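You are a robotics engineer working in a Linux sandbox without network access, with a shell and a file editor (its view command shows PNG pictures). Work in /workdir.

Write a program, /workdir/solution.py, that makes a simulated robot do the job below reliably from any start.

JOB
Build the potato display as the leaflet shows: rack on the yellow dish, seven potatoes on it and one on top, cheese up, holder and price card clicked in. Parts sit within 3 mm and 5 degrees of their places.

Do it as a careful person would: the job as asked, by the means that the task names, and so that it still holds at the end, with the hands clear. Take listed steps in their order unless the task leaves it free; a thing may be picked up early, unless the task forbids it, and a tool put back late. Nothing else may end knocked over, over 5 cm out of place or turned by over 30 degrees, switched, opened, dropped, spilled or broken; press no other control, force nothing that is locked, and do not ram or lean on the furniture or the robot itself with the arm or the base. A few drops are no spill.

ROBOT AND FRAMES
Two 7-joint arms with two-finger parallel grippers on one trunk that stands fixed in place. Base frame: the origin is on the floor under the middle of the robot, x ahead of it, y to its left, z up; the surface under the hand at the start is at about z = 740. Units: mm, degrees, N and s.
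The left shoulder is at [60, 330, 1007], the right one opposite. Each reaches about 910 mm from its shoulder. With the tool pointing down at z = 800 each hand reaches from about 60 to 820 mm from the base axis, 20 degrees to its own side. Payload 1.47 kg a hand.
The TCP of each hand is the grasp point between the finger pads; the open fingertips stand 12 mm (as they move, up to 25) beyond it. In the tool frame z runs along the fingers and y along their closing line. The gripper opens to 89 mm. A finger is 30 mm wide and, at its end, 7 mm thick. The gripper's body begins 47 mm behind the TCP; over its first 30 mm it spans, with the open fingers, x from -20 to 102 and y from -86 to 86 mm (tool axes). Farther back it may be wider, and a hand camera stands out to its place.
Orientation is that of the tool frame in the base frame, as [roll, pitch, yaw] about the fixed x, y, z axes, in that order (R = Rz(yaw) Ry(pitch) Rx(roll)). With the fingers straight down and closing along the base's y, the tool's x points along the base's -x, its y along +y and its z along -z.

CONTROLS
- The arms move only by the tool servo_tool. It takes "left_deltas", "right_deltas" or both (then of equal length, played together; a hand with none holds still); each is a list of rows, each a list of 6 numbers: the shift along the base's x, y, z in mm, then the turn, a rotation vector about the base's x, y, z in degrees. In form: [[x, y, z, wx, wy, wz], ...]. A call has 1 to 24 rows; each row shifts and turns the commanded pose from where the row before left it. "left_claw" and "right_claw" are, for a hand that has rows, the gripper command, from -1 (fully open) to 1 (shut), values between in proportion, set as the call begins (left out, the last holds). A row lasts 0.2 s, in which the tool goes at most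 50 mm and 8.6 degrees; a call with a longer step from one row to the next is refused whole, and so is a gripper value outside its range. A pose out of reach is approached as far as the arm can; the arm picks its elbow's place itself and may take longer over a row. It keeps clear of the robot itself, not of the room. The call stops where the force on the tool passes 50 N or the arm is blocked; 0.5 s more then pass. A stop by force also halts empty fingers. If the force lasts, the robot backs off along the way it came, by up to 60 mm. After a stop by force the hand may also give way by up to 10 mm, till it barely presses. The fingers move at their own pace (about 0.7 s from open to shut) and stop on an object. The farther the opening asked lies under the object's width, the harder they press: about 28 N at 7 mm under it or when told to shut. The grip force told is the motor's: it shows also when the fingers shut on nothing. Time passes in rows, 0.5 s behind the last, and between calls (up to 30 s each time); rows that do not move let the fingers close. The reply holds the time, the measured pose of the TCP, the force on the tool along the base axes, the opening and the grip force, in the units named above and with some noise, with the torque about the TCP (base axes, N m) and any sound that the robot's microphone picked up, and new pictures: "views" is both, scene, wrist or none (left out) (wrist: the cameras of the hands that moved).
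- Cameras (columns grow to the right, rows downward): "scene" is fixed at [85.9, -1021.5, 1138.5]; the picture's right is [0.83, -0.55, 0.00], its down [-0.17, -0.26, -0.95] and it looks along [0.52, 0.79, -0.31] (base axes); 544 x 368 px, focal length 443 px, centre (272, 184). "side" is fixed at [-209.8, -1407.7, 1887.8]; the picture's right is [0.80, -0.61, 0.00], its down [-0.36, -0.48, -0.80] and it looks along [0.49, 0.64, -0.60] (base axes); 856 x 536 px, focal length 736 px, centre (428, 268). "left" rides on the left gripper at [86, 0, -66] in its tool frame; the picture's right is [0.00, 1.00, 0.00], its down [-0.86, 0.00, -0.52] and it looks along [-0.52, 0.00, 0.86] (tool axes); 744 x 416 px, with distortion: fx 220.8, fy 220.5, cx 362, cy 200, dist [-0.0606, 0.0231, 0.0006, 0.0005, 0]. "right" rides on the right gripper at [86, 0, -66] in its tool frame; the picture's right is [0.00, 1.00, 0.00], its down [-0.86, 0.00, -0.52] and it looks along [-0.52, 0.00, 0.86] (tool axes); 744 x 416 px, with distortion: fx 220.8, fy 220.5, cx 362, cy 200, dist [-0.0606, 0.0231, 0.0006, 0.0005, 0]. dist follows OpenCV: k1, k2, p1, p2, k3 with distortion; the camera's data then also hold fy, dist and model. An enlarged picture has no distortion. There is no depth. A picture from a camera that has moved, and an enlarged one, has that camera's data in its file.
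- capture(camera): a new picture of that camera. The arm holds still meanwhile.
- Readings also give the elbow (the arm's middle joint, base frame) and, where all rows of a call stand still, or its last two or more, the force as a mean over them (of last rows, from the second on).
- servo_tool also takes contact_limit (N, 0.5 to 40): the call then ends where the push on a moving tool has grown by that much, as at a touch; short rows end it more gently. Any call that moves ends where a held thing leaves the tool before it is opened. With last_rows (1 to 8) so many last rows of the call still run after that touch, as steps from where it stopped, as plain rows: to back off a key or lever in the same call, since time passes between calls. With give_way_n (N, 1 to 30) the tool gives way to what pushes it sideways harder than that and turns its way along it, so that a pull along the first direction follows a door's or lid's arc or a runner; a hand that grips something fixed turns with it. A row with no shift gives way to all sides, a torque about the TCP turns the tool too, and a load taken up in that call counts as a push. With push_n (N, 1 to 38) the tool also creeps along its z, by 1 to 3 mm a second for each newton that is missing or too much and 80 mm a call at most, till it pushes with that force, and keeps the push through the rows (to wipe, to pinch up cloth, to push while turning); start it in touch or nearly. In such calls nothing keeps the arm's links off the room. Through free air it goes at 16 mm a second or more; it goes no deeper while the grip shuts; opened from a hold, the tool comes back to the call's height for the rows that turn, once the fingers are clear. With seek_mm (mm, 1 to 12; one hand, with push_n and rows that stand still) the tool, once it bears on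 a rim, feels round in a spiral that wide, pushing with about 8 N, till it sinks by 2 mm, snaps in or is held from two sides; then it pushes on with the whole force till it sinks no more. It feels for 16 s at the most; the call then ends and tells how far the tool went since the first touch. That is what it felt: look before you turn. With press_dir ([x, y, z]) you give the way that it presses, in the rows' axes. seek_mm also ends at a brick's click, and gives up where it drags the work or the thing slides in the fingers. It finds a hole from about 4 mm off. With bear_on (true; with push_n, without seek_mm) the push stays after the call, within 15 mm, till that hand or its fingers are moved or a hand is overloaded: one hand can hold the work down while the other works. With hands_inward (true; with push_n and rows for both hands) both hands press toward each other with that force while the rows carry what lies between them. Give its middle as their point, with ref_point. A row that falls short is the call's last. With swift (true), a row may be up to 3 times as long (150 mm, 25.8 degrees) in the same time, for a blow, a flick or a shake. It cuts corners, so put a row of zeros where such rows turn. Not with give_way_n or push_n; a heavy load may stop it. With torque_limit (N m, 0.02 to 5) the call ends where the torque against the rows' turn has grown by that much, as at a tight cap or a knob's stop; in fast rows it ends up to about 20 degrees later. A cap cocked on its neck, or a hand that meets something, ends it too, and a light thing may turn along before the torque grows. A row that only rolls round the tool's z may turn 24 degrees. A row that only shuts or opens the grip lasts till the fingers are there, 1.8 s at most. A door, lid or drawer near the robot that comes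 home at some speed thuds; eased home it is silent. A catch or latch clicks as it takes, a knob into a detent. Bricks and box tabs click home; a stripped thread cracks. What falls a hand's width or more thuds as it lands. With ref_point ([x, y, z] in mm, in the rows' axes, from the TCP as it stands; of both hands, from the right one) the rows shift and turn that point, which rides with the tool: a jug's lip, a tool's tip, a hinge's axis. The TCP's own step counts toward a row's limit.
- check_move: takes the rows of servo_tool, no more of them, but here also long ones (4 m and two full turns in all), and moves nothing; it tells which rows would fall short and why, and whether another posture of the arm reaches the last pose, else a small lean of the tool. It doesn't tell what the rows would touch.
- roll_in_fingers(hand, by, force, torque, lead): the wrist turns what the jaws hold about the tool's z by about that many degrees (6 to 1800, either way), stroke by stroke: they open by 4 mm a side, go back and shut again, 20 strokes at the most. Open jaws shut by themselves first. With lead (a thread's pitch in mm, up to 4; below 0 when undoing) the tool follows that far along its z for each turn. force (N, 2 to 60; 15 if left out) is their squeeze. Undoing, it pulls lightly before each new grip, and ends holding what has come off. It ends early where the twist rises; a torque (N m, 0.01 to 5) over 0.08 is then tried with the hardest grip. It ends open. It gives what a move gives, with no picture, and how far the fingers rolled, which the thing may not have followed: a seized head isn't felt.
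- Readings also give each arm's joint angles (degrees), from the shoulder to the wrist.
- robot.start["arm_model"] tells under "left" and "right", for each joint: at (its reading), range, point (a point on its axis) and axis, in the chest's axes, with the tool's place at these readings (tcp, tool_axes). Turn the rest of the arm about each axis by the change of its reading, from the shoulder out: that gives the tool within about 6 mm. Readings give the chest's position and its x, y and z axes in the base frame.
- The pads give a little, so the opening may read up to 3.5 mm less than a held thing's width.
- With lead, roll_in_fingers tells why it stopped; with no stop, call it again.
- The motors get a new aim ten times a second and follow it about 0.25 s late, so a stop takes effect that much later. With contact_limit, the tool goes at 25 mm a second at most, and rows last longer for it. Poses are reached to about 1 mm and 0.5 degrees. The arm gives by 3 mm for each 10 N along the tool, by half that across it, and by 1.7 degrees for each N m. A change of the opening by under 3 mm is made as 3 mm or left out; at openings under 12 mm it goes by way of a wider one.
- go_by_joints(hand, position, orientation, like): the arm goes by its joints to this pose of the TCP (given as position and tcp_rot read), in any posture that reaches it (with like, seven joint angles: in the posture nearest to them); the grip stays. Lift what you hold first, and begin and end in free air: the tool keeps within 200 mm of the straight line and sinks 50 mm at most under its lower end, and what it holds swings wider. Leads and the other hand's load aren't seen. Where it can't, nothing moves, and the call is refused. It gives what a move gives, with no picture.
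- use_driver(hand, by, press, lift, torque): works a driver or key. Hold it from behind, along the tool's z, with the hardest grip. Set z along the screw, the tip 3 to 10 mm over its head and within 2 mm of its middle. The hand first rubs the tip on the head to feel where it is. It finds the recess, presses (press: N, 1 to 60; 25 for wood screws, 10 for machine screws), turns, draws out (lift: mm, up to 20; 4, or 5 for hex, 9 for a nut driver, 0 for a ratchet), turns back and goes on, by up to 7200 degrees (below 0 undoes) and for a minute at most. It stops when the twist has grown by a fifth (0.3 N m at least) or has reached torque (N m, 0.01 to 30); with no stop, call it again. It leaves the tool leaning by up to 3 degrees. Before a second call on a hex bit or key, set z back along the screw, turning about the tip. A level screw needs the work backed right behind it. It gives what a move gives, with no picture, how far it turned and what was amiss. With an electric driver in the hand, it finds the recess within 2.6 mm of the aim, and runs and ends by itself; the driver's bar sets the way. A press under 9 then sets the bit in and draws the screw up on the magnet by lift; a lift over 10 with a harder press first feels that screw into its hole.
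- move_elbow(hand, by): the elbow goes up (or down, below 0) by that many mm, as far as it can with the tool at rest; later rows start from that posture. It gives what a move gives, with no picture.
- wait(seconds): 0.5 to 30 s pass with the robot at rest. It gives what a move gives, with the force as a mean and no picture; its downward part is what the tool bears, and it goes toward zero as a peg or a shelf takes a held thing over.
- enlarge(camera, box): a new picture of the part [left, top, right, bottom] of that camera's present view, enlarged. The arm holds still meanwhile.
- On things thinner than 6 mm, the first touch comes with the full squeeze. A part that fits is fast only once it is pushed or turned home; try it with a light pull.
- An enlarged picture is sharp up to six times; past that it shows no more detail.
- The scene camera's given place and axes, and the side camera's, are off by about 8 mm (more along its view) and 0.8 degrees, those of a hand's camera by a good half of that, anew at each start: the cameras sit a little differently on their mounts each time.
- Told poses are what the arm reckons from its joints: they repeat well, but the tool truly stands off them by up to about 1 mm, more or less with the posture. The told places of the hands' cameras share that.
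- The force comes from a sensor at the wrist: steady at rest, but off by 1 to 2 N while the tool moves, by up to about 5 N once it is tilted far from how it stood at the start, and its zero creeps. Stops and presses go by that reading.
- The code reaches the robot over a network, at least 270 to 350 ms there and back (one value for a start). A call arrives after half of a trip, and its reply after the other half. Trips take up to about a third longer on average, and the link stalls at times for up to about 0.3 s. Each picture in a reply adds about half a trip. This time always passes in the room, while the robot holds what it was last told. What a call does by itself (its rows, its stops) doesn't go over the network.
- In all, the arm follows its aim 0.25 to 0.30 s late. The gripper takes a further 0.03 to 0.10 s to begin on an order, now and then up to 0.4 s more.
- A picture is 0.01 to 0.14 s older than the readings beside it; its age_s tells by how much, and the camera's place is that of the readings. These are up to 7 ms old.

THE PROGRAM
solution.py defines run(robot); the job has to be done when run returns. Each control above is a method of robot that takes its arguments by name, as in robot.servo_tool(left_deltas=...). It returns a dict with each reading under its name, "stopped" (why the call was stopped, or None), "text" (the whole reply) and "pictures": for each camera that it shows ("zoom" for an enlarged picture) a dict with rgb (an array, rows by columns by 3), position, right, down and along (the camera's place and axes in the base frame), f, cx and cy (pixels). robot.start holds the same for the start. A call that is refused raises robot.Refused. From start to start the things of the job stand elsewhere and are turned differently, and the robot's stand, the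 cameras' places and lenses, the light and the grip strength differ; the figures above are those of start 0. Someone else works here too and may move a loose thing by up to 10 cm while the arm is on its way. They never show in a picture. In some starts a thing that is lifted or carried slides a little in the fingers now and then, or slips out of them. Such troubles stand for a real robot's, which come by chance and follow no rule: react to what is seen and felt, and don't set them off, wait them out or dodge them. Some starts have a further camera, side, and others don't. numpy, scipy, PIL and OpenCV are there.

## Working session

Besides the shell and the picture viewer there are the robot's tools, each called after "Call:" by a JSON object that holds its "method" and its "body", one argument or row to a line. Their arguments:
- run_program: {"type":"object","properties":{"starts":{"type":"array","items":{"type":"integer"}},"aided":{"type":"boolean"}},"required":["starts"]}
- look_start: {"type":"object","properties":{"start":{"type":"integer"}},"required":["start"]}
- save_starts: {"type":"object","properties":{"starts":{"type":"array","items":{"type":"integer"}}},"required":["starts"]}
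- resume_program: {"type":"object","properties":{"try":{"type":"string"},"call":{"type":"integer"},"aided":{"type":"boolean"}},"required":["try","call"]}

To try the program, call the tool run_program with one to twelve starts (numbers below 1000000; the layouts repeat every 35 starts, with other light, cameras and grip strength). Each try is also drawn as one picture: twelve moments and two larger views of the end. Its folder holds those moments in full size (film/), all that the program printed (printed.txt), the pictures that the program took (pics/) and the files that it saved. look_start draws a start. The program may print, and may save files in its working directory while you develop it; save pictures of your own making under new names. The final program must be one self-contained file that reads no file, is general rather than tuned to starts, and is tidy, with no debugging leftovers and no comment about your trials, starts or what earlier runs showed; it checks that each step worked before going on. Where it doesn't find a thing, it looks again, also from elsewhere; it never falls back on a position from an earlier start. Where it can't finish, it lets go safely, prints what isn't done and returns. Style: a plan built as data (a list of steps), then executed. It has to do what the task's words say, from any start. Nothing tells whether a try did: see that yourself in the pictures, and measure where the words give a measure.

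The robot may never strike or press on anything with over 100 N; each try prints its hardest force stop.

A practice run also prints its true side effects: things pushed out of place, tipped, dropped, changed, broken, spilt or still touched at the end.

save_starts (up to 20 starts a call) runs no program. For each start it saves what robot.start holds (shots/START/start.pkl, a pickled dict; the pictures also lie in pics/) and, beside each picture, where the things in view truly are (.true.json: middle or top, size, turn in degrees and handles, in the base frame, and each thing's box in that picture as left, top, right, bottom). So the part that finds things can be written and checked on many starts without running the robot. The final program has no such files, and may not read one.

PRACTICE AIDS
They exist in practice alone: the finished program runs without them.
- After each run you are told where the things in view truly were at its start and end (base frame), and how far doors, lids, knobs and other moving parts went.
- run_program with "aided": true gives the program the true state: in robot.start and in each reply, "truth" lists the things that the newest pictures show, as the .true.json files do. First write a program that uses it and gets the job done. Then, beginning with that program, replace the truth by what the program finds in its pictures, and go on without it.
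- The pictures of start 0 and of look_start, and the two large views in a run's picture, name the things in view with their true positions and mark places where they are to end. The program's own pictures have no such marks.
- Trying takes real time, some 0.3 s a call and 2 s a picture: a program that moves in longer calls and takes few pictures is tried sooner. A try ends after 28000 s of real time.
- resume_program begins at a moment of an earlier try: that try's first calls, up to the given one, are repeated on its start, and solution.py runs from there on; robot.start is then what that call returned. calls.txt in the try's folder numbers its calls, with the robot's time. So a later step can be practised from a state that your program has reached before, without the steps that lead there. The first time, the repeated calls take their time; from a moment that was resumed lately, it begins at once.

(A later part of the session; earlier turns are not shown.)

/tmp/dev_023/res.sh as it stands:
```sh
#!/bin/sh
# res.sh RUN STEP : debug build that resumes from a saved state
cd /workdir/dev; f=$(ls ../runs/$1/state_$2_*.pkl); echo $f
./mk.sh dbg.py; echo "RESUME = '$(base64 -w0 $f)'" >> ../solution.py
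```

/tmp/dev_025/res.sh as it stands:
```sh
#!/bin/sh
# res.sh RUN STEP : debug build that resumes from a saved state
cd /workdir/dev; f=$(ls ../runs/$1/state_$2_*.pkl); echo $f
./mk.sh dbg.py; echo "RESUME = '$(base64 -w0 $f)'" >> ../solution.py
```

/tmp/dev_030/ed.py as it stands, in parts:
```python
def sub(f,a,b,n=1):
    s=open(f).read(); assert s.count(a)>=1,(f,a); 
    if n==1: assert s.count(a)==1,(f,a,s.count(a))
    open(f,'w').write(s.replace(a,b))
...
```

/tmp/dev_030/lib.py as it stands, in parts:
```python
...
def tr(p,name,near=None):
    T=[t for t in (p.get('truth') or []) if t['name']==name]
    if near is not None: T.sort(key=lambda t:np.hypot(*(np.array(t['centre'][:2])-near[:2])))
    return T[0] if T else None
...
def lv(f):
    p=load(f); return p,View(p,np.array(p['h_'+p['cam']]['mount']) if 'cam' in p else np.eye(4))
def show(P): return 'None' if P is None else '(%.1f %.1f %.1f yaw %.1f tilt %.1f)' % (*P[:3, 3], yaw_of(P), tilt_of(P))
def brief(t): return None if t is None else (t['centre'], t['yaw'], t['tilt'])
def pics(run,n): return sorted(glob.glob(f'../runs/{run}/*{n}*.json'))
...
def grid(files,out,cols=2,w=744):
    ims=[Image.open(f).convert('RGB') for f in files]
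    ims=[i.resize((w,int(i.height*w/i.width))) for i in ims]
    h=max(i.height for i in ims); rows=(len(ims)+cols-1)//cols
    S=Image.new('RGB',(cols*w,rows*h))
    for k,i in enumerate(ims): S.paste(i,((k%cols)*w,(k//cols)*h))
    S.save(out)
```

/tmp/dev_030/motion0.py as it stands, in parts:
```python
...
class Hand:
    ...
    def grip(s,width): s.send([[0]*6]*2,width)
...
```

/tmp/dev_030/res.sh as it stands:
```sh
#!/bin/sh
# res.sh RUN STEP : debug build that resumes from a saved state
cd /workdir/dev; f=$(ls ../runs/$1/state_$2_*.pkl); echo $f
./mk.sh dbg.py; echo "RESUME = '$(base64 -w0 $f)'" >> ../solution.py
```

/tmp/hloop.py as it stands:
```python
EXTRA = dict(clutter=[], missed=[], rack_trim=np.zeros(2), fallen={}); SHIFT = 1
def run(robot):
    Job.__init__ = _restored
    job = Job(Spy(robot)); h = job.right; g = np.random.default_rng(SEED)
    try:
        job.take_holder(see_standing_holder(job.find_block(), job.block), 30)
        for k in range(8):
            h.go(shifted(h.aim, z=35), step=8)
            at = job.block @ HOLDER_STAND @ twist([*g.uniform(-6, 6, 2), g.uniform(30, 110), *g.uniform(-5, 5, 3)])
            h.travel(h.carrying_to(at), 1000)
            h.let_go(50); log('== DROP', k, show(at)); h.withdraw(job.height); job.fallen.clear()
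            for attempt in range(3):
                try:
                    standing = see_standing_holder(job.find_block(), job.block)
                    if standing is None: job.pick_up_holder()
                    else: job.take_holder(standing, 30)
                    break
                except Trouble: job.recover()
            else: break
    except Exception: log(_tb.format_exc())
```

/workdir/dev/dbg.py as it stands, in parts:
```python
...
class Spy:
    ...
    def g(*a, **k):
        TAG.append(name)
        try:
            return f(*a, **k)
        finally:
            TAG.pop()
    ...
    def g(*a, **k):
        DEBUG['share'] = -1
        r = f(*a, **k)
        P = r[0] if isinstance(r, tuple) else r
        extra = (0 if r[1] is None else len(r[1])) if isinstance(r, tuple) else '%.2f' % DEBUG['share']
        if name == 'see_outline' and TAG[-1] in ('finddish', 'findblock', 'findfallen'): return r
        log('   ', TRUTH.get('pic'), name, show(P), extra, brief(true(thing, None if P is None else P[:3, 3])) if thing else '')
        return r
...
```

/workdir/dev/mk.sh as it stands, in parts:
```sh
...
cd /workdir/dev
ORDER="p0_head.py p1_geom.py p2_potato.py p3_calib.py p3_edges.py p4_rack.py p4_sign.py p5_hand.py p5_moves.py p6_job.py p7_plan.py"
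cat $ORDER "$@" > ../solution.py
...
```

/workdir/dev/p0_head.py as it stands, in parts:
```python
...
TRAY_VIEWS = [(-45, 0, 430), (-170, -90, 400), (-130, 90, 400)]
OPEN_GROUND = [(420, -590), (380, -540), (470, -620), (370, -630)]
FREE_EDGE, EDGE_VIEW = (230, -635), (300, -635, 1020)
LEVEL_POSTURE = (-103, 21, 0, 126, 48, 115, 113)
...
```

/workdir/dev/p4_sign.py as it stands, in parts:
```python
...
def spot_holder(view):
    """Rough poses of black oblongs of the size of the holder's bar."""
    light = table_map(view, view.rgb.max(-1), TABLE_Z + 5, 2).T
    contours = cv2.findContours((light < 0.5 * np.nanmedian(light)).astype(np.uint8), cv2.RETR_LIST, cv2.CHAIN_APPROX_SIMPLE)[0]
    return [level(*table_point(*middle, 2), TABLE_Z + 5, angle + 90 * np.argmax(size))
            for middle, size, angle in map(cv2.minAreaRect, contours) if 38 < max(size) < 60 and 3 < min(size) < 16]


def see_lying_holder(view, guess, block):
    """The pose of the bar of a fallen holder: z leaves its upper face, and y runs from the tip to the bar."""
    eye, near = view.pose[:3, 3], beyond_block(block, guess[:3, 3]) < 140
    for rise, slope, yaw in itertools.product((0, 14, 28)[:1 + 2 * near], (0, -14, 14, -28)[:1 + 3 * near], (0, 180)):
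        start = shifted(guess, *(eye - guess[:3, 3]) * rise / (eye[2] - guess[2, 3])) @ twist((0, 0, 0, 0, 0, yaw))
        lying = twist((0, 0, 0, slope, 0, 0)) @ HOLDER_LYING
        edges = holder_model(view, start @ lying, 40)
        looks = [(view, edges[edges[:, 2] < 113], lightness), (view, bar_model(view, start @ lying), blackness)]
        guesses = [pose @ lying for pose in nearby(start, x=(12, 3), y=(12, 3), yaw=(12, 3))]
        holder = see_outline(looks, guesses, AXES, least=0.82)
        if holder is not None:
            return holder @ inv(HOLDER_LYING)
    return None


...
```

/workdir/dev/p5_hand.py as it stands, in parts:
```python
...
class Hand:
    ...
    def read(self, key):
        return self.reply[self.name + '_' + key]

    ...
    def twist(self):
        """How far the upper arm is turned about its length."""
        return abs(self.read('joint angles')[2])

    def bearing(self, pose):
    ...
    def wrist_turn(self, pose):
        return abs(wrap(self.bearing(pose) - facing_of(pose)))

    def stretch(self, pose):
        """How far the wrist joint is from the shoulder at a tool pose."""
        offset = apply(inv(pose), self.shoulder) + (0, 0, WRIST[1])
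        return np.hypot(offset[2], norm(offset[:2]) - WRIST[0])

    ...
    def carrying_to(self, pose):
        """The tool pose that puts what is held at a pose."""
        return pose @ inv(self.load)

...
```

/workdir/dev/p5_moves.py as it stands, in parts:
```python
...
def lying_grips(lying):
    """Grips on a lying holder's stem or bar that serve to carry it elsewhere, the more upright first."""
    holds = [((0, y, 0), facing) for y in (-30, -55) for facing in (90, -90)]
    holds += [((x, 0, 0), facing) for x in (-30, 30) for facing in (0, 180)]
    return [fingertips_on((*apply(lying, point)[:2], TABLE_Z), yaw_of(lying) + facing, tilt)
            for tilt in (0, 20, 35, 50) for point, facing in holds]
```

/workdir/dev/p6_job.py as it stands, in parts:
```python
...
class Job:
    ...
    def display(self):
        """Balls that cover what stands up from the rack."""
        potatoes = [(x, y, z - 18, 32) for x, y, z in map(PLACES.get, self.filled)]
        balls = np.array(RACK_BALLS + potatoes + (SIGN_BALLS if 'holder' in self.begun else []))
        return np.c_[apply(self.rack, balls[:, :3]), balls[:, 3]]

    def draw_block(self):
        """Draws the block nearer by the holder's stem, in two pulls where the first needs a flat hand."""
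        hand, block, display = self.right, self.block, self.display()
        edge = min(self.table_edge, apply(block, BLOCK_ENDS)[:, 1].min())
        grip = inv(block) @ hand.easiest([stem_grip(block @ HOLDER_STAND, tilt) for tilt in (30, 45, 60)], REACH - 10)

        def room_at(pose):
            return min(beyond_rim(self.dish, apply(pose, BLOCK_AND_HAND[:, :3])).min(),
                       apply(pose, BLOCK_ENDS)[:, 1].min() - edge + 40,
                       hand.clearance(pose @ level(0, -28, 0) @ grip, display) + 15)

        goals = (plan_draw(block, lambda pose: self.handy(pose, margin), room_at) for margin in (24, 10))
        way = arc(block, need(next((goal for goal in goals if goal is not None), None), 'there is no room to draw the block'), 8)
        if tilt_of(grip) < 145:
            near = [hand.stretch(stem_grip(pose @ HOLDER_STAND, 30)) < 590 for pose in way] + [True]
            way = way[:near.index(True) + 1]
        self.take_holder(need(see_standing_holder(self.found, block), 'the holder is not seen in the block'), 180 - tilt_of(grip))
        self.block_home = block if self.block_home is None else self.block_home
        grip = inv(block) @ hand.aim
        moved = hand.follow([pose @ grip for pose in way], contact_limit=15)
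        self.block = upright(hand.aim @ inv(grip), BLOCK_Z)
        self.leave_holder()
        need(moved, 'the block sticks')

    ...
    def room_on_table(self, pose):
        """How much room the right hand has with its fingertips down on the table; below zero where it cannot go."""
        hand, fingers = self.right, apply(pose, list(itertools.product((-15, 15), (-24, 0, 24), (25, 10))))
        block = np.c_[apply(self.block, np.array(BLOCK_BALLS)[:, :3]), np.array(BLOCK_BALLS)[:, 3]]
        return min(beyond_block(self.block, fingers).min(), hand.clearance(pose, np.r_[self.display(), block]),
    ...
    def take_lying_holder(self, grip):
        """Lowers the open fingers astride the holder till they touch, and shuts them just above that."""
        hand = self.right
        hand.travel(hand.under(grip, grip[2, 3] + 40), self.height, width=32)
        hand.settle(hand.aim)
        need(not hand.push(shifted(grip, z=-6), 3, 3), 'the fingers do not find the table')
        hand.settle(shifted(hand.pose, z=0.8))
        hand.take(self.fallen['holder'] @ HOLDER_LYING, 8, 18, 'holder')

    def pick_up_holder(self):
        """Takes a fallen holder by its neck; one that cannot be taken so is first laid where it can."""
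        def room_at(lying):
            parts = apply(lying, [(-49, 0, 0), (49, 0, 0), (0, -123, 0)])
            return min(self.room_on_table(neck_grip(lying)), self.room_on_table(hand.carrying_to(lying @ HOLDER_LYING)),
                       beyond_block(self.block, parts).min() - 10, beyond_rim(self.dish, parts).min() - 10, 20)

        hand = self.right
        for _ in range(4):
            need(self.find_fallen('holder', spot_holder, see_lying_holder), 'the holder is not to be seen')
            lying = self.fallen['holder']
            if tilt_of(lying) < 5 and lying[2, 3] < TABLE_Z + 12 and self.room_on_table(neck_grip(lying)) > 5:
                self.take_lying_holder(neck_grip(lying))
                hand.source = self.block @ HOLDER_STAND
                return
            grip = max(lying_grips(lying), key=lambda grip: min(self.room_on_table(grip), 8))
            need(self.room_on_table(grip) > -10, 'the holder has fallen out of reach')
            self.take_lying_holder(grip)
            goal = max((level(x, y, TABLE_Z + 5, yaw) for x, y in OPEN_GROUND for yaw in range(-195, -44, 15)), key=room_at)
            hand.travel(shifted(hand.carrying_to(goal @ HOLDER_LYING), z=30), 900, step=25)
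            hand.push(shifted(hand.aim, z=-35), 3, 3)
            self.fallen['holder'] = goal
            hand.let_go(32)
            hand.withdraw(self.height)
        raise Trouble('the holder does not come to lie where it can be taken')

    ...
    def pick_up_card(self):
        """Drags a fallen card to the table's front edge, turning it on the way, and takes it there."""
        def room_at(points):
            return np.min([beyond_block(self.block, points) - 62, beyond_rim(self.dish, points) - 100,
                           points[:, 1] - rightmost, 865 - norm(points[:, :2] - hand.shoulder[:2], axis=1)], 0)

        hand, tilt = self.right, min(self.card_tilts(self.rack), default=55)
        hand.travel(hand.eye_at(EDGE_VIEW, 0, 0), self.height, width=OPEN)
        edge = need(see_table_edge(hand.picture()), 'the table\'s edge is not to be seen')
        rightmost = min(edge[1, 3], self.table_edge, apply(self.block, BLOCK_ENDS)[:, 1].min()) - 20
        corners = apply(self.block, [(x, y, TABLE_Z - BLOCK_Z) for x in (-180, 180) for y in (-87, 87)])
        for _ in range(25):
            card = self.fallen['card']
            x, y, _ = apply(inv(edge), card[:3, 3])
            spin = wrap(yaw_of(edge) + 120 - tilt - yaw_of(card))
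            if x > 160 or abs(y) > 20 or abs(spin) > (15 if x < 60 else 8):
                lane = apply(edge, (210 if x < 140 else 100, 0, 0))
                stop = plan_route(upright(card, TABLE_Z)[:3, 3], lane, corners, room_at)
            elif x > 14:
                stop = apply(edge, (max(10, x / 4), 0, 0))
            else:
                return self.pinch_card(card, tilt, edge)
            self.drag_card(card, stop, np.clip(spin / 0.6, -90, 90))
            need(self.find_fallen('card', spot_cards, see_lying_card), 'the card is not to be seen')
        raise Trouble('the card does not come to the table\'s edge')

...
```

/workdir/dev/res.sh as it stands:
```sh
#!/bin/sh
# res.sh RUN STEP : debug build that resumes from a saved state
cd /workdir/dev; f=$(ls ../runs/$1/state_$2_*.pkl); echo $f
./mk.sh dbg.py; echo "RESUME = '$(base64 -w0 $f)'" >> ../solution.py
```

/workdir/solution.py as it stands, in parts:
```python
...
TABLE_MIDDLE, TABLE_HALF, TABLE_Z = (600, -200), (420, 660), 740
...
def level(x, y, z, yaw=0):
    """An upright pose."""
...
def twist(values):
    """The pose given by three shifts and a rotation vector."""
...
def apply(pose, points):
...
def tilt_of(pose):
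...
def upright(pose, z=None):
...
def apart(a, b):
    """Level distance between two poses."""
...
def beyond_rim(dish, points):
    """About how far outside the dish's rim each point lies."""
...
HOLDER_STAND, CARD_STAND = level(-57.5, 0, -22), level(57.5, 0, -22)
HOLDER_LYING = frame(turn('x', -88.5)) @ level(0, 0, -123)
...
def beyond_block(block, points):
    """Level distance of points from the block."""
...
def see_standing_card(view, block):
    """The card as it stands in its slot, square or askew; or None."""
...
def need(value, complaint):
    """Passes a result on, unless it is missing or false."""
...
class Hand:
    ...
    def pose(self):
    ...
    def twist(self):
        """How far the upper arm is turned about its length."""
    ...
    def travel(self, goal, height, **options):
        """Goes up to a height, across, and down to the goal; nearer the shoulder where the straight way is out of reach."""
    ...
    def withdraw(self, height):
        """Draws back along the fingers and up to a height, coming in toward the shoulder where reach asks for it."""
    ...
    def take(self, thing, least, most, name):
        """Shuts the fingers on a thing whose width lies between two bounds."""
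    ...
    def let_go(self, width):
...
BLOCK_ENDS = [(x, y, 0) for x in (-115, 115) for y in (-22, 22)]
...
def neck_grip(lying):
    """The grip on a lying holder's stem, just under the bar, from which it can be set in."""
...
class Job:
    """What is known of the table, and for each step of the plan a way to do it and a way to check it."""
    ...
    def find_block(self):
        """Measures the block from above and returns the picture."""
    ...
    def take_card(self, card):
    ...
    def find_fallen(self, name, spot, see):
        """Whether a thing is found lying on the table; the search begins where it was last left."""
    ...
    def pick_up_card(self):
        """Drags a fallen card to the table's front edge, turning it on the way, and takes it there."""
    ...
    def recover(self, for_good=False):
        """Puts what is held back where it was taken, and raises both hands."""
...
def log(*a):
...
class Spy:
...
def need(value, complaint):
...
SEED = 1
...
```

```bash
cd /workdir; grep -v "see_outline\|see_dish\|see_rack\|WRIST$\|joints" runs/035_start70/log.txt | cut -c1-160 | head -90
```

```text
    001_findblock_rz see_block (664.4 -536.6 768.0 yaw -104.2 tilt 0.0) 0.91 T(663 -538 754 yaw -104 tilt 0)
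    ! #14 x 931s r [670.6, -476.4, 871.4] [0.5, 0.7, 1.3] 50.1 [-14, 22, -2, 121, -15, 3, 14] heard: thud
== DROP 0 (683.8 -482.4 787.5 yaw -105.0 tilt 4.9)
    003_findblock_rz see_block (663.9 -536.6 768.0 yaw -104.2 tilt 0.0) 0.91 T(663 -538 754 yaw -104 tilt 0)
    005_findfallen_rz see_lying_holder (847.5 -356.8 742.5 yaw 123.5 tilt 1.3) 1.00 T(895 -326 743 yaw -57 tilt 89)
    ! #41 pickupholder 978s r [389.6, -583.0, 770.2] [0.5, 0.9, 2.2] 15.9 [83, -24, -132, 162, -9, -26, -33] stopped in row 12 (right hand): the force on the to
    006_findfallen_rz see_lying_holder (419.8 -591.6 743.9 yaw 165.2 tilt 0.9) 0.95 T(435 -537 743 yaw -15 tilt 89)
    ! #64 x 1022s r [657.0, -483.7, 926.8] [0.2, 0.9, 2.5] 50.1 [-8, 17, -10, 133, -13, -24, 15] heard: thud, thud
== DROP 1 (676.0 -484.4 820.0 yaw -103.8 tilt 5.4)
    007_findblock_rz see_block (662.3 -535.9 768.0 yaw -103.5 tilt 0.0) 0.92 T(662 -537 754 yaw -103 tilt 0)
    009_findfallen_rz see_lying_holder (761.5 -523.9 744.0 yaw 81.5 tilt 0.4) 1.00 T(818 -533 743 yaw 81 tilt 89)
    ! #95 pickupholder 1073s r [430.0, -554.1, 769.0] [0.7, -0.3, 0.9] 12.0 [-166, -32, 126, 126, 54, 59, -153] stopped in row 12 (right hand): the force on the
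    010_findfallen_rz see_lying_holder (420.3 -589.7 743.6 yaw 165.5 tilt 0.5) 0.98 T(435 -535 743 yaw 165 tilt 89)
== DROP 2 (679.6 -478.8 800.3 yaw -104.5 tilt 3.7)
    011_findblock_rz see_block (662.6 -536.2 768.0 yaw -103.5 tilt 0.0) 0.92 T(662 -537 754 yaw -103 tilt 0)
    ! #133 findfallen 1143s r [688.3, -534.3, 977.3] [0.5, 0.5, 1.4] 50.1 [-18, 60, -28, 26, -140, -70, 149] right hand out of reach, approached as far as the a
    ! #136 findfallen 1146s r [688.9, -535.3, 977.4] [0.1, 0.5, 1.1] 50.1 [-18, 60, -29, 25, -140, -71, 149] right hand out of reach, approached as far as the a
    ! #139 findfallen 1149s r [689.1, -536.5, 976.0] [0.4, 0.6, 1.2] 50.1 [-18, 61, -29, 25, -139, -71, 149] right hand out of reach, approached as far as the a
    013_findblock_rz see_block (662.8 -536.4 768.0 yaw -103.5 tilt 0.0) 0.91 T(662 -537 754 yaw -103 tilt 0)
    015_findfallen_rz see_lying_holder (812.1 -540.2 740.1 yaw 171.6 tilt 2.3) 1.00 T(819 -484 743 yaw 172 tilt 89)
    ! #159 takelyingholder 1175s r [692.5, -539.3, 974.4] [0.5, 1.0, 1.0] 31.5 [-14, 63, -54, 27, -116, -74, 144] right hand out of reach, approached as far as 
    ! #162 takelyingholder 1179s r [692.5, -539.2, 974.3] [0.3, 0.8, 1.0] 31.5 [-14, 63, -54, 27, -116, -74, 144] right hand out of reach, approached as far as 
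    ! #165 takelyingholder 1182s r [692.5, -539.2, 974.4] [0.3, 0.8, 0.9] 31.5 [-14, 63, -54, 27, -116, -74, 144] right hand out of reach, approached as far as 
    016_findblock_rz see_block (662.6 -536.5 768.0 yaw -103.5 tilt 0.0) 0.91 T(662 -537 754 yaw -103 tilt 0)
    017_findfallen_rz see_lying_holder (812.1 -540.2 740.1 yaw 171.6 tilt 2.1) 1.00 T(819 -484 743 yaw 172 tilt 89)
    ! #182 takelyingholder 1205s r [692.7, -539.3, 968.0] [0.1, 0.6, 1.1] 31.5 [-14, 66, -60, 25, -109, -76, 143] right hand out of reach, approached as far as 
    ! #185 takelyingholder 1208s r [692.7, -539.3, 968.0] [0.0, 0.6, 1.0] 31.5 [-14, 66, -60, 25, -109, -76, 143] right hand out of reach, approached as far as 
    ! #188 takelyingholder 1212s r [692.7, -539.3, 968.0] [0.1, 0.5, 1.0] 31.5 [-14, 66, -60, 25, -109, -76, 143] right hand out of reach, approached as far as 
```

```bash
cd /workdir/dev; cat > /tmp/e.py <<'EOF'
from ed import *
sub('p5_hand.py', '''        """How far the upper arm is turned about its length."""
        return abs(self.read('joint angles')[2])
''', '''        """How far the upper arm is turned about its length, or the forearm beyond what a leaning hand needs."""
        angles = np.abs(self.read('joint angles'))
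        return max(angles[2], angles[4] - 30)
''')
sub('p0_head.py', "OPEN_GROUND = [(420, -590), (380, -540), (470, -620), (370, -630)]\n", "OPEN_GROUND = list(itertools.product(range(400, 601, 40), (-590, -540, -640)))\n")
sub('p6_job.py', '''            parts = apply(lying, [(-49, 0, 0), (49, 0, 0), (0, -123, 0)])
            return min(self.room_on_table(neck_grip(lying)), self.room_on_table(hand.carrying_to(lying @ HOLDER_LYING)),
                       beyond_block(self.block, parts).min() - 10, beyond_rim(self.dish, parts).min() - 10, 20)
''', '''            parts = apply(lying, [(-49, 0, 0), (49, 0, 0), (0, -123, 0)])
            grips = neck_grip(lying), hand.carrying_to(lying @ HOLDER_LYING)
            room = min(beyond_block(self.block, parts).min() - 10, beyond_rim(self.dish, parts).min() - 10,
                       parts[:, 1].min() - self.right_bound() + 40, *map(self.room_on_table, grips))
            return min(room, 20) - sum(0.05 * hand.wrist_turn(grip) + 0.1 * max(0, 380 - hand.stretch(grip)) for grip in grips)
''')
sub('p6_job.py', "for yaw in range(-195, -44, 15)), key=room_at)", "for yaw in range(-240, 1, 20)), key=room_at)")
sub('p6_job.py', "        rightmost = min(edge[1, 3], self.table_edge, apply(self.block, BLOCK_ENDS)[:, 1].min()) - 20\n", "        rightmost = min(edge[1, 3], self.right_bound()) - 20\n")
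sub('p6_job.py', '''        hand, block, display = self.right, self.block, self.display()
        edge = min(self.table_edge, apply(block, BLOCK_ENDS)[:, 1].min())
''', '''        hand, block, display, edge = self.right, self.block, self.display(), self.right_bound()
''')
sub('p6_job.py', '''    def draw_block(self):''', '''    def right_bound(self):
        """How far to the right the table is known to go, by where the rack and the block have lain."""
        return min(self.table_edge, apply(self.block, BLOCK_ENDS)[:, 1].min())

    def draw_block(self):''')
EOF
./py /tmp/e.py; ./res.sh 023_start70 20; (echo "SEED = 2"; cat /tmp/hloop.py) >> ../solution.py
```

```text
../runs/023_start70/state_20_call626.pkl
2173 ../solution.py
```

Call:
{"method": "resume_program", "body": {
  "try": "023_start70",
  "call": 626,
  "aided": true
}}

```text
start 70: the program ran to its end; ended at 1343 s after 261 calls; force stops 0; side effects: none; picture: runs/036_start70/film.png
truly, at the start (base frame, mm): square yellow dish middle [575.0, -186.0, 776.0], turned -93.0 degrees; potato rack middle [471.0, -529.0, 765.0], turned -11.0 degrees; cheese potato middle [476.0, 61.0, 764.0], turned -179.0 degrees; cheese potato middle [479.0, 146.0, 764.0], turned 174.0 degrees; cheese potato middle [480.0, 229.0, 764.0], turned -1.0 degrees; cheese potato middle [574.0, 57.0, 764.0], turned 178.0 degrees; cheese potato middle [575.0, 140.0, 764.0], turned -6.0 degrees; cheese potato middle [580.0, 229.0, 764.0], turned -177.0 degrees; cheese potato middle [670.0, 50.0, 764.0], turned 2.0 degrees; cheese potato middle [675.0, 139.0, 764.0], turned 176.0 degrees; card holder middle [769.0, -467.0, 811.0], turned -55.0 degrees; cheese potato price card middle [836.0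, -561.0, 781.0], turned -55.0 degrees; dark baking tray middle [576.0, 141.0, 746.0], turned -92.0 degrees; uncapped kale pouch middle [557.0, 400.0, 806.0], turned -87.0 degrees; uncapped kale pouch middle [627.0, 400.0, 806.0], turned -92.0 degrees; uncapped kale pouch middle [697.0, 400.0, 806.0], turned -89.0 degrees
truly, at the end (base frame, mm): square yellow dish middle [575.0, -186.0, 776.0], turned -93.0 degrees; potato rack middle [575.0, -186.0, 820.0], turned -93.0 degrees; cheese potato middle [641.0, -236.0, 835.0], turned -93.0 degrees; cheese potato middle [645.0, -141.0, 835.0], turned -93.0 degrees; cheese potato middle [577.0, -108.0, 835.0], turned -93.0 degrees; cheese potato middle [570.0, -262.0, 835.0], turned -93.0 degrees; cheese potato middle [573.0, -186.0, 835.0], turned -93.0 degrees; cheese potato middle [506.0, -133.0, 835.0], turned -93.0 degrees; cheese potato middle [500.0, -230.0, 835.0], turned -93.0 degrees; cheese potato middle [574.0, -185.0, 874.0], turned -94.0 degrees; card holder middle [664.0, -608.0, 793.0], turned 107.0 degrees; cheese potato price card middle [646.0, -593.0, 781.0], turned -102.0 degrees; slotted block middle [658.0, -537.0, 754.0], turned -102.0 degrees; pizza box left front ear middle [583.0, -825.0, 741.0], turned to -0.0 degrees (shut 90.0, open 0.0); pizza box inner wall middle [472.0, -771.0, 741.0], turned to 0.0 degrees (shut 90.0, open 0.0); uncapped kale pouch middle [557.0, 400.0, 806.0], turned -87.0 degrees
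truly, parts that move: pizza box inner wall turns from 90 (shut) to 0 (open) degrees: 0 at the start, 0 to 0 on the way, 0 at the end; pizza box wall top turns from 90 (shut) to 0 (open) degrees: -0 at the start, -0 to -0 on the way, -0 at the end; pizza box right front ear turns from 90 (shut) to 0 (open) degrees: -0 at the start, -0 to -0 on the way, -0 at the end; pizza box front wall turns from 90 (shut) to 0 (open) degrees: -0 at the start, -0 to -0 on the way, -0 at the end; pizza box left front ear turns from 90 (shut) to 0 (open) degrees: -0 at the start, -0 to -0 on the way, -0 at the end
```

```bash
cd /workdir; grep -v "see_outline\|see_dish\|see_rack\|WRIST$\|joints\|see_block" runs/036_start70/log.txt | cut -c1-140 | head -90
```

```text
    ! #14 x 931s r [673.7, -479.5, 926.8] [0.2, 0.5, 1.3] 50.1 [-21, 18, 7, 111, 1, 25, -4] heard: thud
== DROP 0 (676.4 -478.3 841.1 yaw -101.9 tilt 4.2)
    005_findfallen_rz see_lying_holder (764.1 -500.6 743.6 yaw 77.7 tilt 0.5) 1.00 T(820 -514 743 yaw -102 tilt 89)
    ! #41 pickupholder 976s r [416.7, -617.5, 768.8] [0.0, 0.3, 1.1] 12.0 [-6, 22, -26, 129, -18, 36, 114] stopped in row 12 (right hand): t
    006_findfallen_rz see_lying_holder (438.3 -589.3 739.4 yaw -40.1 tilt 2.4) 1.00 T(403 -634 743 yaw 140 tilt 89)
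== DROP 1 (666.1 -474.6 798.0 yaw -105.2 tilt 1.7)
    009_findfallen_rz see_lying_holder (706.1 -454.4 769.0 yaw -101.4 tilt 1.7) 1.00 T(650 -444 769 yaw 79 tilt 90)
  TROUBLE #93 ['x', 'pickupholder', 'takelyingholder'] the fingers did not close on the holder
    011_findfallen_rz see_lying_holder (709.6 -444.9 769.2 yaw -102.3 tilt 1.6) 0.93 T(653 -433 769 yaw 78 tilt 90)
    ! #124 pickupholder 1111s r [497.9, -509.0, 768.8] [0.1, -0.1, 0.7] 15.6 [-34, 20, 7, 128, 32, 33, -115] stopped in row 4 (right hand): 
    012_findfallen_rz see_lying_holder (481.0 -538.5 742.9 yaw -120.2 tilt 1.3) 1.00 T(432 -510 743 yaw 60 tilt 89)
== DROP 2 (672.8 -478.9 809.8 yaw -100.0 tilt 4.9)
    015_findfallen_rz see_lying_holder None 0.96 T(664 -608 793 yaw 107 tilt 140)
    017_findfallen_rz see_lying_holder None 0.96 T(664 -608 793 yaw 107 tilt 140)
    019_findfallen_rz see_lying_holder None 0.96 T(664 -608 793 yaw 107 tilt 140)
    021_findfallen_rz see_lying_holder None 0.97 T(664 -608 793 yaw 107 tilt 140)
  TROUBLE #177 ['x', 'pickupholder'] the holder is not to be seen
    024_findfallen_rz see_lying_holder None 0.96 T(664 -608 793 yaw 107 tilt 140)
    026_findfallen_rz see_lying_holder None 0.31 T(664 -608 793 yaw 107 tilt 140)
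    027_findfallen_rz see_lying_holder None 0.96 T(664 -608 793 yaw 107 tilt 140)
    029_findfallen_rz see_lying_holder None 0.96 T(664 -608 793 yaw 107 tilt 140)
    031_findfallen_rz see_lying_holder None 0.93 T(664 -608 793 yaw 107 tilt 140)
  TROUBLE #215 ['x', 'pickupholder'] the holder is not to be seen
    034_findfallen_rz see_lying_holder None 0.95 T(664 -608 793 yaw 107 tilt 140)
    036_findfallen_rz see_lying_holder None 0.31 T(664 -608 793 yaw 107 tilt 140)
    037_findfallen_rz see_lying_holder None 0.96 T(664 -608 793 yaw 107 tilt 140)
    039_findfallen_rz see_lying_holder None 0.96 T(664 -608 793 yaw 107 tilt 140)
    041_findfallen_rz see_lying_holder None 0.96 T(664 -608 793 yaw 107 tilt 140)
  TROUBLE #253 ['x', 'pickupholder'] the holder is not to be seen
```

```bash
cd /workdir/dev; ./py -c "
from lib import *
grid([pics('036_start70',n)[0].replace('json','png') for n in ('009_','011_','013_','015_')]+[sorted(glob.glob('../runs/036_start70/film/*'))[-4],pics('036_start70','006_')[0].replace('json','png')],'/tmp/g.png',2,600)"; awk '$1>=84 && $1<=95' ../runs/036_start70/trace.txt | cut -c1-160
```

```text
84 1051 takelyingholder r 1 [676.4, -448.5, 805.1] [-179.9, -0.1, -11.4] F [0.0, 0.4, 0.3] w 31.5 [-8, 41, -3, 86, 3, 53, -1] None
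85 1052 takelyingholder r 1 [676.4, -448.7, 805.0] [-179.9, -0.1, -11.4] F [0.1, 0.4, 0.5] w 31.5 [-8, 41, -3, 86, 3, 53, -1] None
86 1054 takelyingholder r 16 [677.1, -448.8, 792.3] [-179.9, -0.1, -11.5] F [0.0, 0.7, 0.8] w 31.5 [-8, 42, -3, 86, 3, 52, -1] stopped in row 7 (right hand): th
87 1055 takelyingholder r 1 [676.0, -448.4, 793.5] [-179.9, -0.1, -11.4] F [0.3, 0.4, 0.5] w 31.5 [-8, 42, -3, 87, 3, 52, -1] None
88 1056 takelyingholder r 1 [676.0, -448.4, 793.5] [-179.9, -0.1, -11.4] F [0.4, 0.3, 0.4] w 31.5 [-8, 42, -3, 87, 3, 52, -1] None
89 1057 takelyingholder r 1 [677.5, -449.0, 792.7] [-179.9, -0.1, -11.4] F [0.6, 0.6, 0.6] w 31.5 [-8, 42, -3, 86, 3, 52, -1] None
90 1058 takelyingholder r 1 [677.5, -449.0, 792.6] [-179.9, -0.1, -11.4] F [0.5, 0.7, 0.4] w 31.5 [-8, 42, -3, 86, 3, 52, -1] None
91 1059 takelyingholder r 1 [677.2, -449.0, 793.5] [-179.9, -0.1, -11.4] F [0.3, 0.7, 0.7] w 31.5 [-8, 42, -3, 86, 3, 52, -1] None
92 1060 takelyingholder r 1 [677.2, -449.0, 793.5] [-179.9, -0.1, -11.4] F [0.4, 0.6, 0.5] w 31.5 [-8, 42, -3, 86, 3, 52, -1] None
93 1062 takelyingholder r 2 [677.2, -449.0, 794.7] [-179.9, -0.1, -11.9] F [-0.9, 0.4, 3.4] w 0.0 [-8, 42, -3, 86, 3, 52, -1] None
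94 1063 recover l 1 [398.9, 400.0, 1079.7] [180.0, -10.0, 0.0] F [0.1, -0.4, 0.6] w 88.8 [31, -42, -30, 131, -21, 77, 8] None
95 1064 recover l 1 [398.9, 400.1, 1079.7] [180.0, -10.0, 0.0] F [0.0, -0.4, 0.5] w 88.8 [31, -42, -30, 131, -21, 77, 8] None
```

View /tmp/g.png

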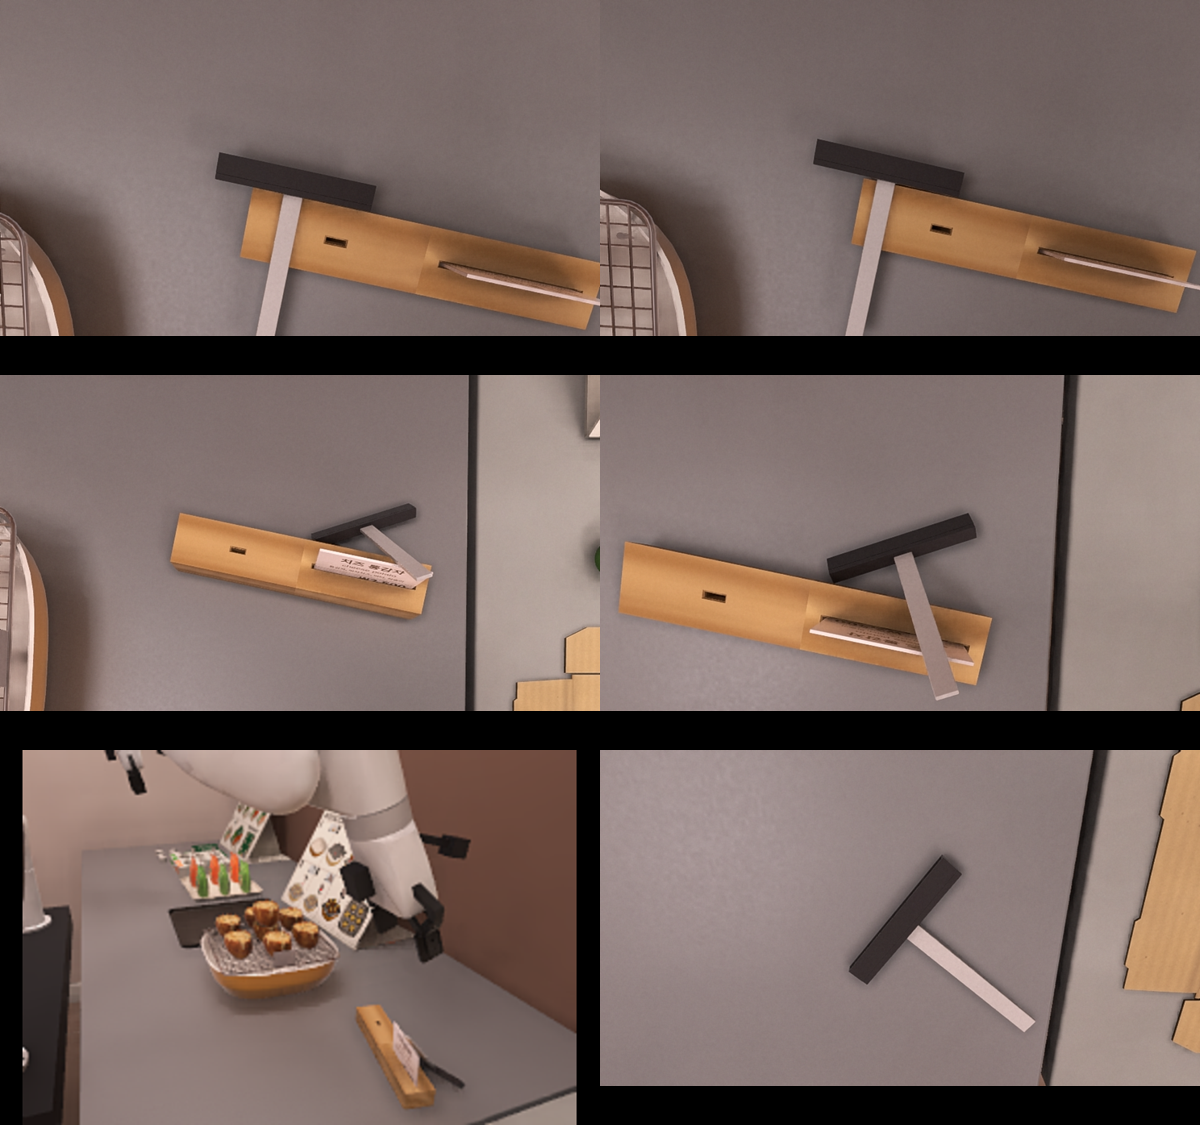

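```bash
cd /workdir/dev; cat > /tmp/e.py <<'EOF'
from ed import *
sub('p4_sign.py', '''    eye, near = view.pose[:3, 3], beyond_block(block, guess[:3, 3]) < 140
    for rise, slope, yaw in itertools.product((0, 14, 28)[:1 + 2 * near], (0, -14, 14, -28)[:1 + 3 * near], (0, 180)):
''', '''    eye, stances = view.pose[:3, 3], [(0, 0)]
    if beyond_block(block, guess[:3, 3]) < 130:
        stances += [(0, -16), (0, -32), (0, -46), (0, -58), (14, 6), (28, 0), (28, 16), (45, 25)]
    for (rise, slope), yaw in itertools.product(stances, (0, 180)):
''')
sub('p5_moves.py', '''    holds = [((0, y, 0), facing) for y in (-30, -55) for facing in (90, -90)]
    holds += [((x, 0, 0), facing) for x in (-30, 30) for facing in (0, 180)]
''', '''    holds = [((x, 0, 0), facing) for x in (-30, 30) for facing in (0, 180)]
    holds += [((0, y, 0), facing) for y in (-30, -55) for facing in (90, -90)]
''')
sub('p5_moves.py', "stem or bar that", "bar or stem that")
sub('p6_job.py', '''        hand.take(self.fallen['holder'] @ HOLDER_LYING, 8, 18, 'holder')
''', '''        lying = upright(self.fallen['holder'], TABLE_Z + 4 + hand.pose[2, 3] - grip[2, 3])
        hand.take(lying @ HOLDER_LYING, 8, 19, 'holder')
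''')
sub('p6_job.py', '''            grip = max(lying_grips(lying), key=lambda grip: min(self.room_on_table(grip), 8))
            need(self.room_on_table(grip) > -10, 'the holder has fallen out of reach')
            self.take_lying_holder(grip)
''', '''            grips = [grip for grip in lying_grips(lying) if self.room_on_table(grip) > -10]
            need(len(grips) > 0, 'the holder has fallen out of reach')
            self.take_lying_holder(sorted(grips, key=lambda grip: -min(self.room_on_table(grip), 8))[self.attempt % len(grips)])
''')
EOF
./py /tmp/e.py; cat > /tmp/a.py <<'EOF'
from lib import *
for f in sorted(glob.glob('../runs/03[456]_*/*findfallen_rz.json'))[:16]:
    p,v=lv(f); t=tr(p,'card holder'); B=np.array(p['job']['block'])
    S=[s for s in spot_holder(v) if apart(s,level(*t['centre']))<100]
    t0=time.time(); print(f[8:24],[show(see_lying_holder(v,s,B)) for s in S],brief(t),'%.1f'%(time.time()-t0))
EOF
./py /tmp/a.py; sed -i 's/for attempt in range(3):/for job.attempt in range(4):/' /tmp/hloop.py; ./res.sh 023_start70 20; (echo "SEED = 2"; cat /tmp/hloop.py) >> ../solution.py
```

```text
034_start53/009_ ['(878.8 -509.1 739.7 yaw 51.1 tilt 2.7)'] ([924.0, -543.0, 743.0], -128.0, 89) 0.1
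034_start53/010_ ['(878.6 -507.1 743.5 yaw 52.1 tilt 1.0)'] ([924.0, -543.0, 743.0], -128.0, 89) 0.1
034_start53/011_ ['(417.3 -590.3 743.4 yaw 165.2 tilt 0.6)'] ([433.0, -535.0, 743.0], -15.0, 89) 0.1
035_start70/005_ ['(847.5 -356.8 742.5 yaw 123.5 tilt 1.3)'] ([895.0, -326.0, 743.0], -57.0, 89) 0.1
035_start70/006_ ['(419.8 -591.6 743.9 yaw 165.2 tilt 0.9)'] ([435.0, -537.0, 743.0], -15.0, 89) 0.1
035_start70/009_ ['(761.5 -523.9 744.0 yaw 81.5 tilt 0.4)'] ([818.0, -533.0, 743.0], 81.0, 89) 0.1
035_start70/010_ ['(420.3 -589.7 743.6 yaw 165.5 tilt 0.5)'] ([435.0, -535.0, 743.0], 165.0, 89) 0.1
035_start70/015_ ['(812.1 -540.2 740.1 yaw 171.6 tilt 2.3)'] ([819.0, -484.0, 743.0], 172.0, 89) 0.1
035_start70/017_ ['(812.1 -540.2 740.1 yaw 171.6 tilt 2.1)'] ([819.0, -484.0, 743.0], 172.0, 89) 0.1
036_start70/005_ ['(764.1 -500.6 743.6 yaw 77.7 tilt 0.5)'] ([820.0, -514.0, 743.0], -102.0, 89) 0.1
036_start70/006_ ['(438.3 -589.3 739.4 yaw -40.1 tilt 2.4)'] ([403.0, -634.0, 743.0], 140.0, 89) 0.2
036_start70/009_ ['(706.4 -454.3 770.0 yaw -101.5 tilt 4.3)'] ([650.0, -444.0, 769.0], 79.0, 90) 0.2
036_start70/011_ ['(709.6 -444.9 769.3 yaw -102.4 tilt 1.3)'] ([653.0, -433.0, 769.0], 78.0, 90) 0.2
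036_start70/012_ ['(481.0 -538.5 742.9 yaw -120.2 tilt 1.3)'] ([432.0, -510.0, 743.0], 60.0, 89) 0.2
036_start70/015_ ['(700.3 -595.4 748.0 yaw -72.6 tilt 53.8)'] ([664.0, -608.0, 793.0], 107.0, 140) 0.8
036_start70/017_ ['(700.2 -595.5 748.3 yaw -72.6 tilt 53.7)'] ([664.0, -608.0, 793.0], 107.0, 140) 0.8
../runs/023_start70/state_20_call626.pkl
2176 ../solution.py
```

Call:
{"method": "resume_program", "body": {
  "try": "023_start70",
  "call": 626,
  "aided": true
}}

```text
start 70: the program ran to its end; ended at 1671 s after 430 calls; force stops 0; side effects: pd stem is still touched; picture: runs/037_start70/film.png
truly, at the start (base frame, mm): square yellow dish middle [575.0, -186.0, 776.0], turned -93.0 degrees; potato rack middle [471.0, -529.0, 765.0], turned -11.0 degrees; cheese potato middle [476.0, 61.0, 764.0], turned -179.0 degrees; cheese potato middle [479.0, 146.0, 764.0], turned 174.0 degrees; cheese potato middle [480.0, 229.0, 764.0], turned -1.0 degrees; cheese potato middle [574.0, 57.0, 764.0], turned 178.0 degrees; cheese potato middle [575.0, 140.0, 764.0], turned -6.0 degrees; cheese potato middle [580.0, 229.0, 764.0], turned -177.0 degrees; cheese potato middle [670.0, 50.0, 764.0], turned 2.0 degrees; cheese potato middle [675.0, 139.0, 764.0], turned 176.0 degrees; card holder middle [769.0, -467.0, 811.0], turned -55.0 degrees; cheese potato price card middle [836.0, -561.0, 781.0], turned -55.0 degrees; dark baking tray middle [576.0, 141.0, 746.0], turned -92.0 degrees; uncapped kale pouch middle [557.0, 400.0, 806.0], turned -87.0 degrees; uncapped kale pouch middle [627.0, 400.0, 806.0], turned -92.0 degrees; uncapped kale pouch middle [697.0, 400.0, 806.0], turned -89.0 degrees
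truly, at the end (base frame, mm): square yellow dish middle [575.0, -186.0, 776.0], turned -93.0 degrees; potato rack middle [575.0, -186.0, 820.0], turned -93.0 degrees; cheese potato middle [641.0, -236.0, 835.0], turned -93.0 degrees; cheese potato middle [645.0, -141.0, 835.0], turned -93.0 degrees; cheese potato middle [577.0, -108.0, 835.0], turned -93.0 degrees; cheese potato middle [570.0, -262.0, 835.0], turned -93.0 degrees; cheese potato middle [573.0, -186.0, 835.0], turned -93.0 degrees; cheese potato middle [506.0, -133.0, 835.0], turned -93.0 degrees; cheese potato middle [500.0, -230.0, 835.0], turned -93.0 degrees; cheese potato middle [574.0, -185.0, 874.0], turned -94.0 degrees; card holder middle [404.0, -634.0, 743.0], turned 141.0 degrees; cheese potato price card middle [595.0, -585.0, 781.0], turned -118.0 degrees; pizza box inner wall middle [472.0, -771.0, 741.0], turned to 0.0 degrees (shut 90.0, open 0.0); pizza box wall top middle [472.0, -798.0, 741.0], turned to -0.0 degrees (shut 90.0, open 0.0); slotted block middle [622.0, -534.0, 754.0], turned -118.0 degrees; pizza box front wall middle [472.0, -826.0, 741.0], turned to -0.0 degrees (shut 90.0, open 0.0)
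truly, parts that move: pizza box inner wall turns from 90 (shut) to 0 (open) degrees: 0 at the start, 0 to 0 on the way, 0 at the end; pizza box left front ear turns from 90 (shut) to 0 (open) degrees: -0 at the start, -0 to -0 on the way, -0 at the end; pizza box wall top turns from 90 (shut) to 0 (open) degrees: -0 at the start, -0 to -0 on the way, -0 at the end; pizza box front wall turns from 90 (shut) to 0 (open) degrees: -0 at the start, -0 to -0 on the way, -0 at the end; pizza box right front ear turns from 90 (shut) to 0 (open) degrees: -0 at the start, -0 to -0 on the way, -0 at the end; pizza box left side turns from 90 (shut) to 0 (open) degrees: 0 at the start, 0 to 0 on the way, 0 at the end
```

```bash
cd /workdir; grep -v "see_outline\|see_dish\|see_rack\|WRIST$\|joints\|see_block" runs/037_start70/log.txt | cut -c1-140 | head -90
```

```text
== DROP 0 (676.4 -478.3 841.1 yaw -101.9 tilt 4.2)
    005_findfallen_rz see_lying_holder (718.7 -560.0 776.2 yaw -126.2 tilt 22.0) 0.93 T(679 -532 776 yaw -125 tilt 119)
    ! #41 pickupholder 973s r [496.3, -511.0, 769.3] [0.5, -0.1, 0.6] 18.3 [-56, 23, 27, 128, 18, 32, -106] stopped in row 12 (right hand): 
    ! #42 pickupholder 975s r [496.3, -511.0, 769.3] [0.2, 0.0, 0.4] 32.1 [-56, 23, 27, 128, 18, 32, -106] heard: thud
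    006_findfallen_rz see_lying_holder (473.6 -536.5 743.0 yaw -119.8 tilt 1.5) 1.00 T(424 -509 743 yaw -120 tilt 89)
    ! #64 x 1014s r [645.1, -470.0, 902.1] [0.4, 0.9, 2.8] 50.1 [-151, -32, 132, 137, -14, -41, 33] heard: thud, thud
== DROP 1 (674.0 -476.1 798.0 yaw -107.7 tilt 1.7)
    009_findfallen_rz see_lying_holder (780.5 -548.9 745.1 yaw -82.3 tilt 8.5) 0.95 T(724 -558 759 yaw -82 tilt 103)
    ! #96 pickupholder 1068s r [474.1, -614.3, 765.8] [0.0, 0.7, 1.6] 11.7 [-17, 26, -18, 121, 13, 35, -14] stopped in row 12 (right hand): 
    010_findfallen_rz see_lying_holder (517.1 -638.8 742.9 yaw -120.0 tilt 1.4) 1.00 T(468 -611 743 yaw -120 tilt 89)
== DROP 2 (680.1 -480.4 809.8 yaw -102.4 tilt 4.9)
    013_findfallen_rz see_lying_holder (649.3 -395.8 752.7 yaw -79.1 tilt 19.2) 0.98 T(595 -409 753 yaw -80 tilt 81)
    ! #147 pickupholder 1156s r [458.6, -571.2, 765.2] [0.2, 0.4, 0.3] 16.8 [-38, 20, 6, 130, -4, 31, 12] stopped in row 12 (right hand): th
    014_findfallen_rz see_lying_holder (481.6 -590.5 739.9 yaw -38.9 tilt 2.1) 1.00 T(447 -636 743 yaw -39 tilt 89)
    ! #168 x 1197s r [637.5, -448.7, 907.8] [0.2, 1.2, 3.0] 50.1 [-138, -30, 127, 140, 2, -34, 32] heard: thud
== DROP 3 (663.8 -451.8 803.7 yaw -115.9 tilt 3.9)
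    017_findfallen_rz see_lying_holder (720.5 -398.6 744.3 yaw -120.2 tilt 4.7) 0.97 T(670 -371 743 yaw -120 tilt 89)
    ! #194 pickupholder 1244s r [455.4, -614.8, 765.4] [0.2, 0.6, 0.7] 15.9 [-30, 22, -5, 125, 4, 33, 82] stopped in row 12 (right hand): th
    018_findfallen_rz see_lying_holder (439.8 -641.1 742.9 yaw -120.2 tilt 0.9) 1.00 T(390 -613 743 yaw -120 tilt 89)
    ! #215 x 1284s r [634.9, -462.6, 916.9] [0.2, 1.4, 2.9] 50.1 [-23, 11, 14, 126, -124, 28, 134] heard: thud
== DROP 4 (656.0 -483.2 813.7 yaw -122.5 tilt 4.4)
    021_findfallen_rz see_lying_holder (727.1 -511.7 743.1 yaw 49.0 tilt 1.2) 1.00 T(770 -550 743 yaw -131 tilt 89)
    ! #247 pickupholder 1340s r [455.2, -614.1, 765.3] [0.0, 0.1, 0.8] 15.9 [12, 34, -48, 122, 39, 41, 58] stopped in row 12 (right hand): t
    022_findfallen_rz see_lying_holder (440.3 -638.8 743.0 yaw -120.4 tilt 1.1) 1.00 T(391 -610 743 yaw 59 tilt 89)
    ! #270 x 1381s r [625.6, -468.8, 933.4] [0.0, 1.3, 2.9] 50.1 [12, 9, -25, 126, -140, 18, 154] heard: thud
== DROP 5 (655.0 -481.4 830.4 yaw -118.8 tilt 3.8)
    025_findfallen_rz see_lying_holder (716.7 -519.2 743.6 yaw 67.5 tilt 0.8) 1.00 T(769 -542 743 yaw 67 tilt 89)
    ! #299 pickupholder 1432s r [455.7, -614.3, 765.3] [0.4, 0.4, 0.4] 15.9 [-11, 25, -25, 124, 17, 35, 72] stopped in row 12 (right hand): 
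    026_findfallen_rz see_lying_holder (441.1 -638.6 743.1 yaw -120.1 tilt 1.7) 1.00 T(391 -611 743 yaw -120 tilt 89)
    ! #322 x 1474s r [624.8, -478.3, 950.7] [0.5, 0.8, 2.3] 50.1 [-17, 7, 0, 122, -140, 10, 149] heard: thud
== DROP 6 (650.2 -483.1 845.0 yaw -116.7 tilt 4.0)
    029_findfallen_rz see_lying_holder None 0.31 T(726 -804 743 yaw 9 tilt 89)
    030_findfallen_rz see_lying_holder (718.6 -745.5 740.2 yaw 9.4 tilt 2.3) 1.00 T(726 -804 743 yaw 9 tilt 89)
    ! #355 pickupholder 1535s r [451.1, -619.2, 768.7] [0.4, 0.7, 0.8] 15.9 [34, 50, -65, 123, 40, 40, 65] stopped in row 12 (right hand): t
    031_findfallen_rz see_lying_holder (439.6 -638.7 743.2 yaw -119.9 tilt 1.6) 1.00 T(390 -611 743 yaw -120 tilt 89)
    ! #382 x 1584s r [628.0, -473.7, 935.9] [0.3, 1.2, 2.5] 50.1 [-17, 8, 2, 124, -123, 16, 133] heard: thud
== DROP 7 (647.6 -485.4 831.4 yaw -120.8 tilt 1.6)
    034_findfallen_rz see_lying_holder (745.2 -527.0 743.3 yaw 76.8 tilt 0.6) 1.00 T(801 -541 743 yaw -103 tilt 89)
    ! #410 pickupholder 1633s r [417.3, -618.8, 769.2] [-0.2, 0.4, 1.0] 12.0 [32, 44, -63, 127, 31, 39, 78] stopped in row 12 (right hand): 
    035_findfallen_rz see_lying_holder (439.7 -589.9 739.6 yaw -39.8 tilt 2.2) 1.00 T(404 -635 743 yaw 141 tilt 89)
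```

```bash
cd /workdir/dev; cat > /tmp/cloop.py <<'EOF'
EXTRA = dict(clutter=[], missed=[], rack_trim=np.zeros(2), fallen={}); SHIFT = 1
def run(robot):
    Job.__init__ = _restored
    job = Job(Spy(robot)); h = job.right; g = np.random.default_rng(SEED)
    try:
        job.take_card(see_standing_card(job.find_block(), job.block)); home = job.block
        for k in range(6):
            job.block = job.block if k == 0 else B
            at = job.block @ CARD_STAND @ twist([*g.uniform(-6, 6, 2), g.uniform(28, 70), *g.uniform(-5, 5, 3)])
            h.travel(h.carrying_to(at), 1000)
            h.let_go(40); log('== DROP', k, show(at)); h.withdraw(job.height); job.fallen.clear()
            for job.attempt in range(3):
                try:
                    standing = see_standing_card(job.find_block(), job.block); log('   standing', show(standing))
                    if (standing is None or tilt_of(standing) > 1) and job.find_fallen('card', spot_cards, see_lying_card): job.pick_up_card()
                    else: job.take_card(need(standing, 'the card is not to be seen'))
                    B = job.block
                    break
                except Trouble: job.recover()
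            else: break
    except Exception: log(_tb.format_exc())
EOF
./res.sh 018_start53 21; (echo "SEED = 1"; cat /tmp/cloop.py) >> ../solution.py
```

```text
../runs/018_start53/state_21_call558.pkl
2176 ../solution.py
```

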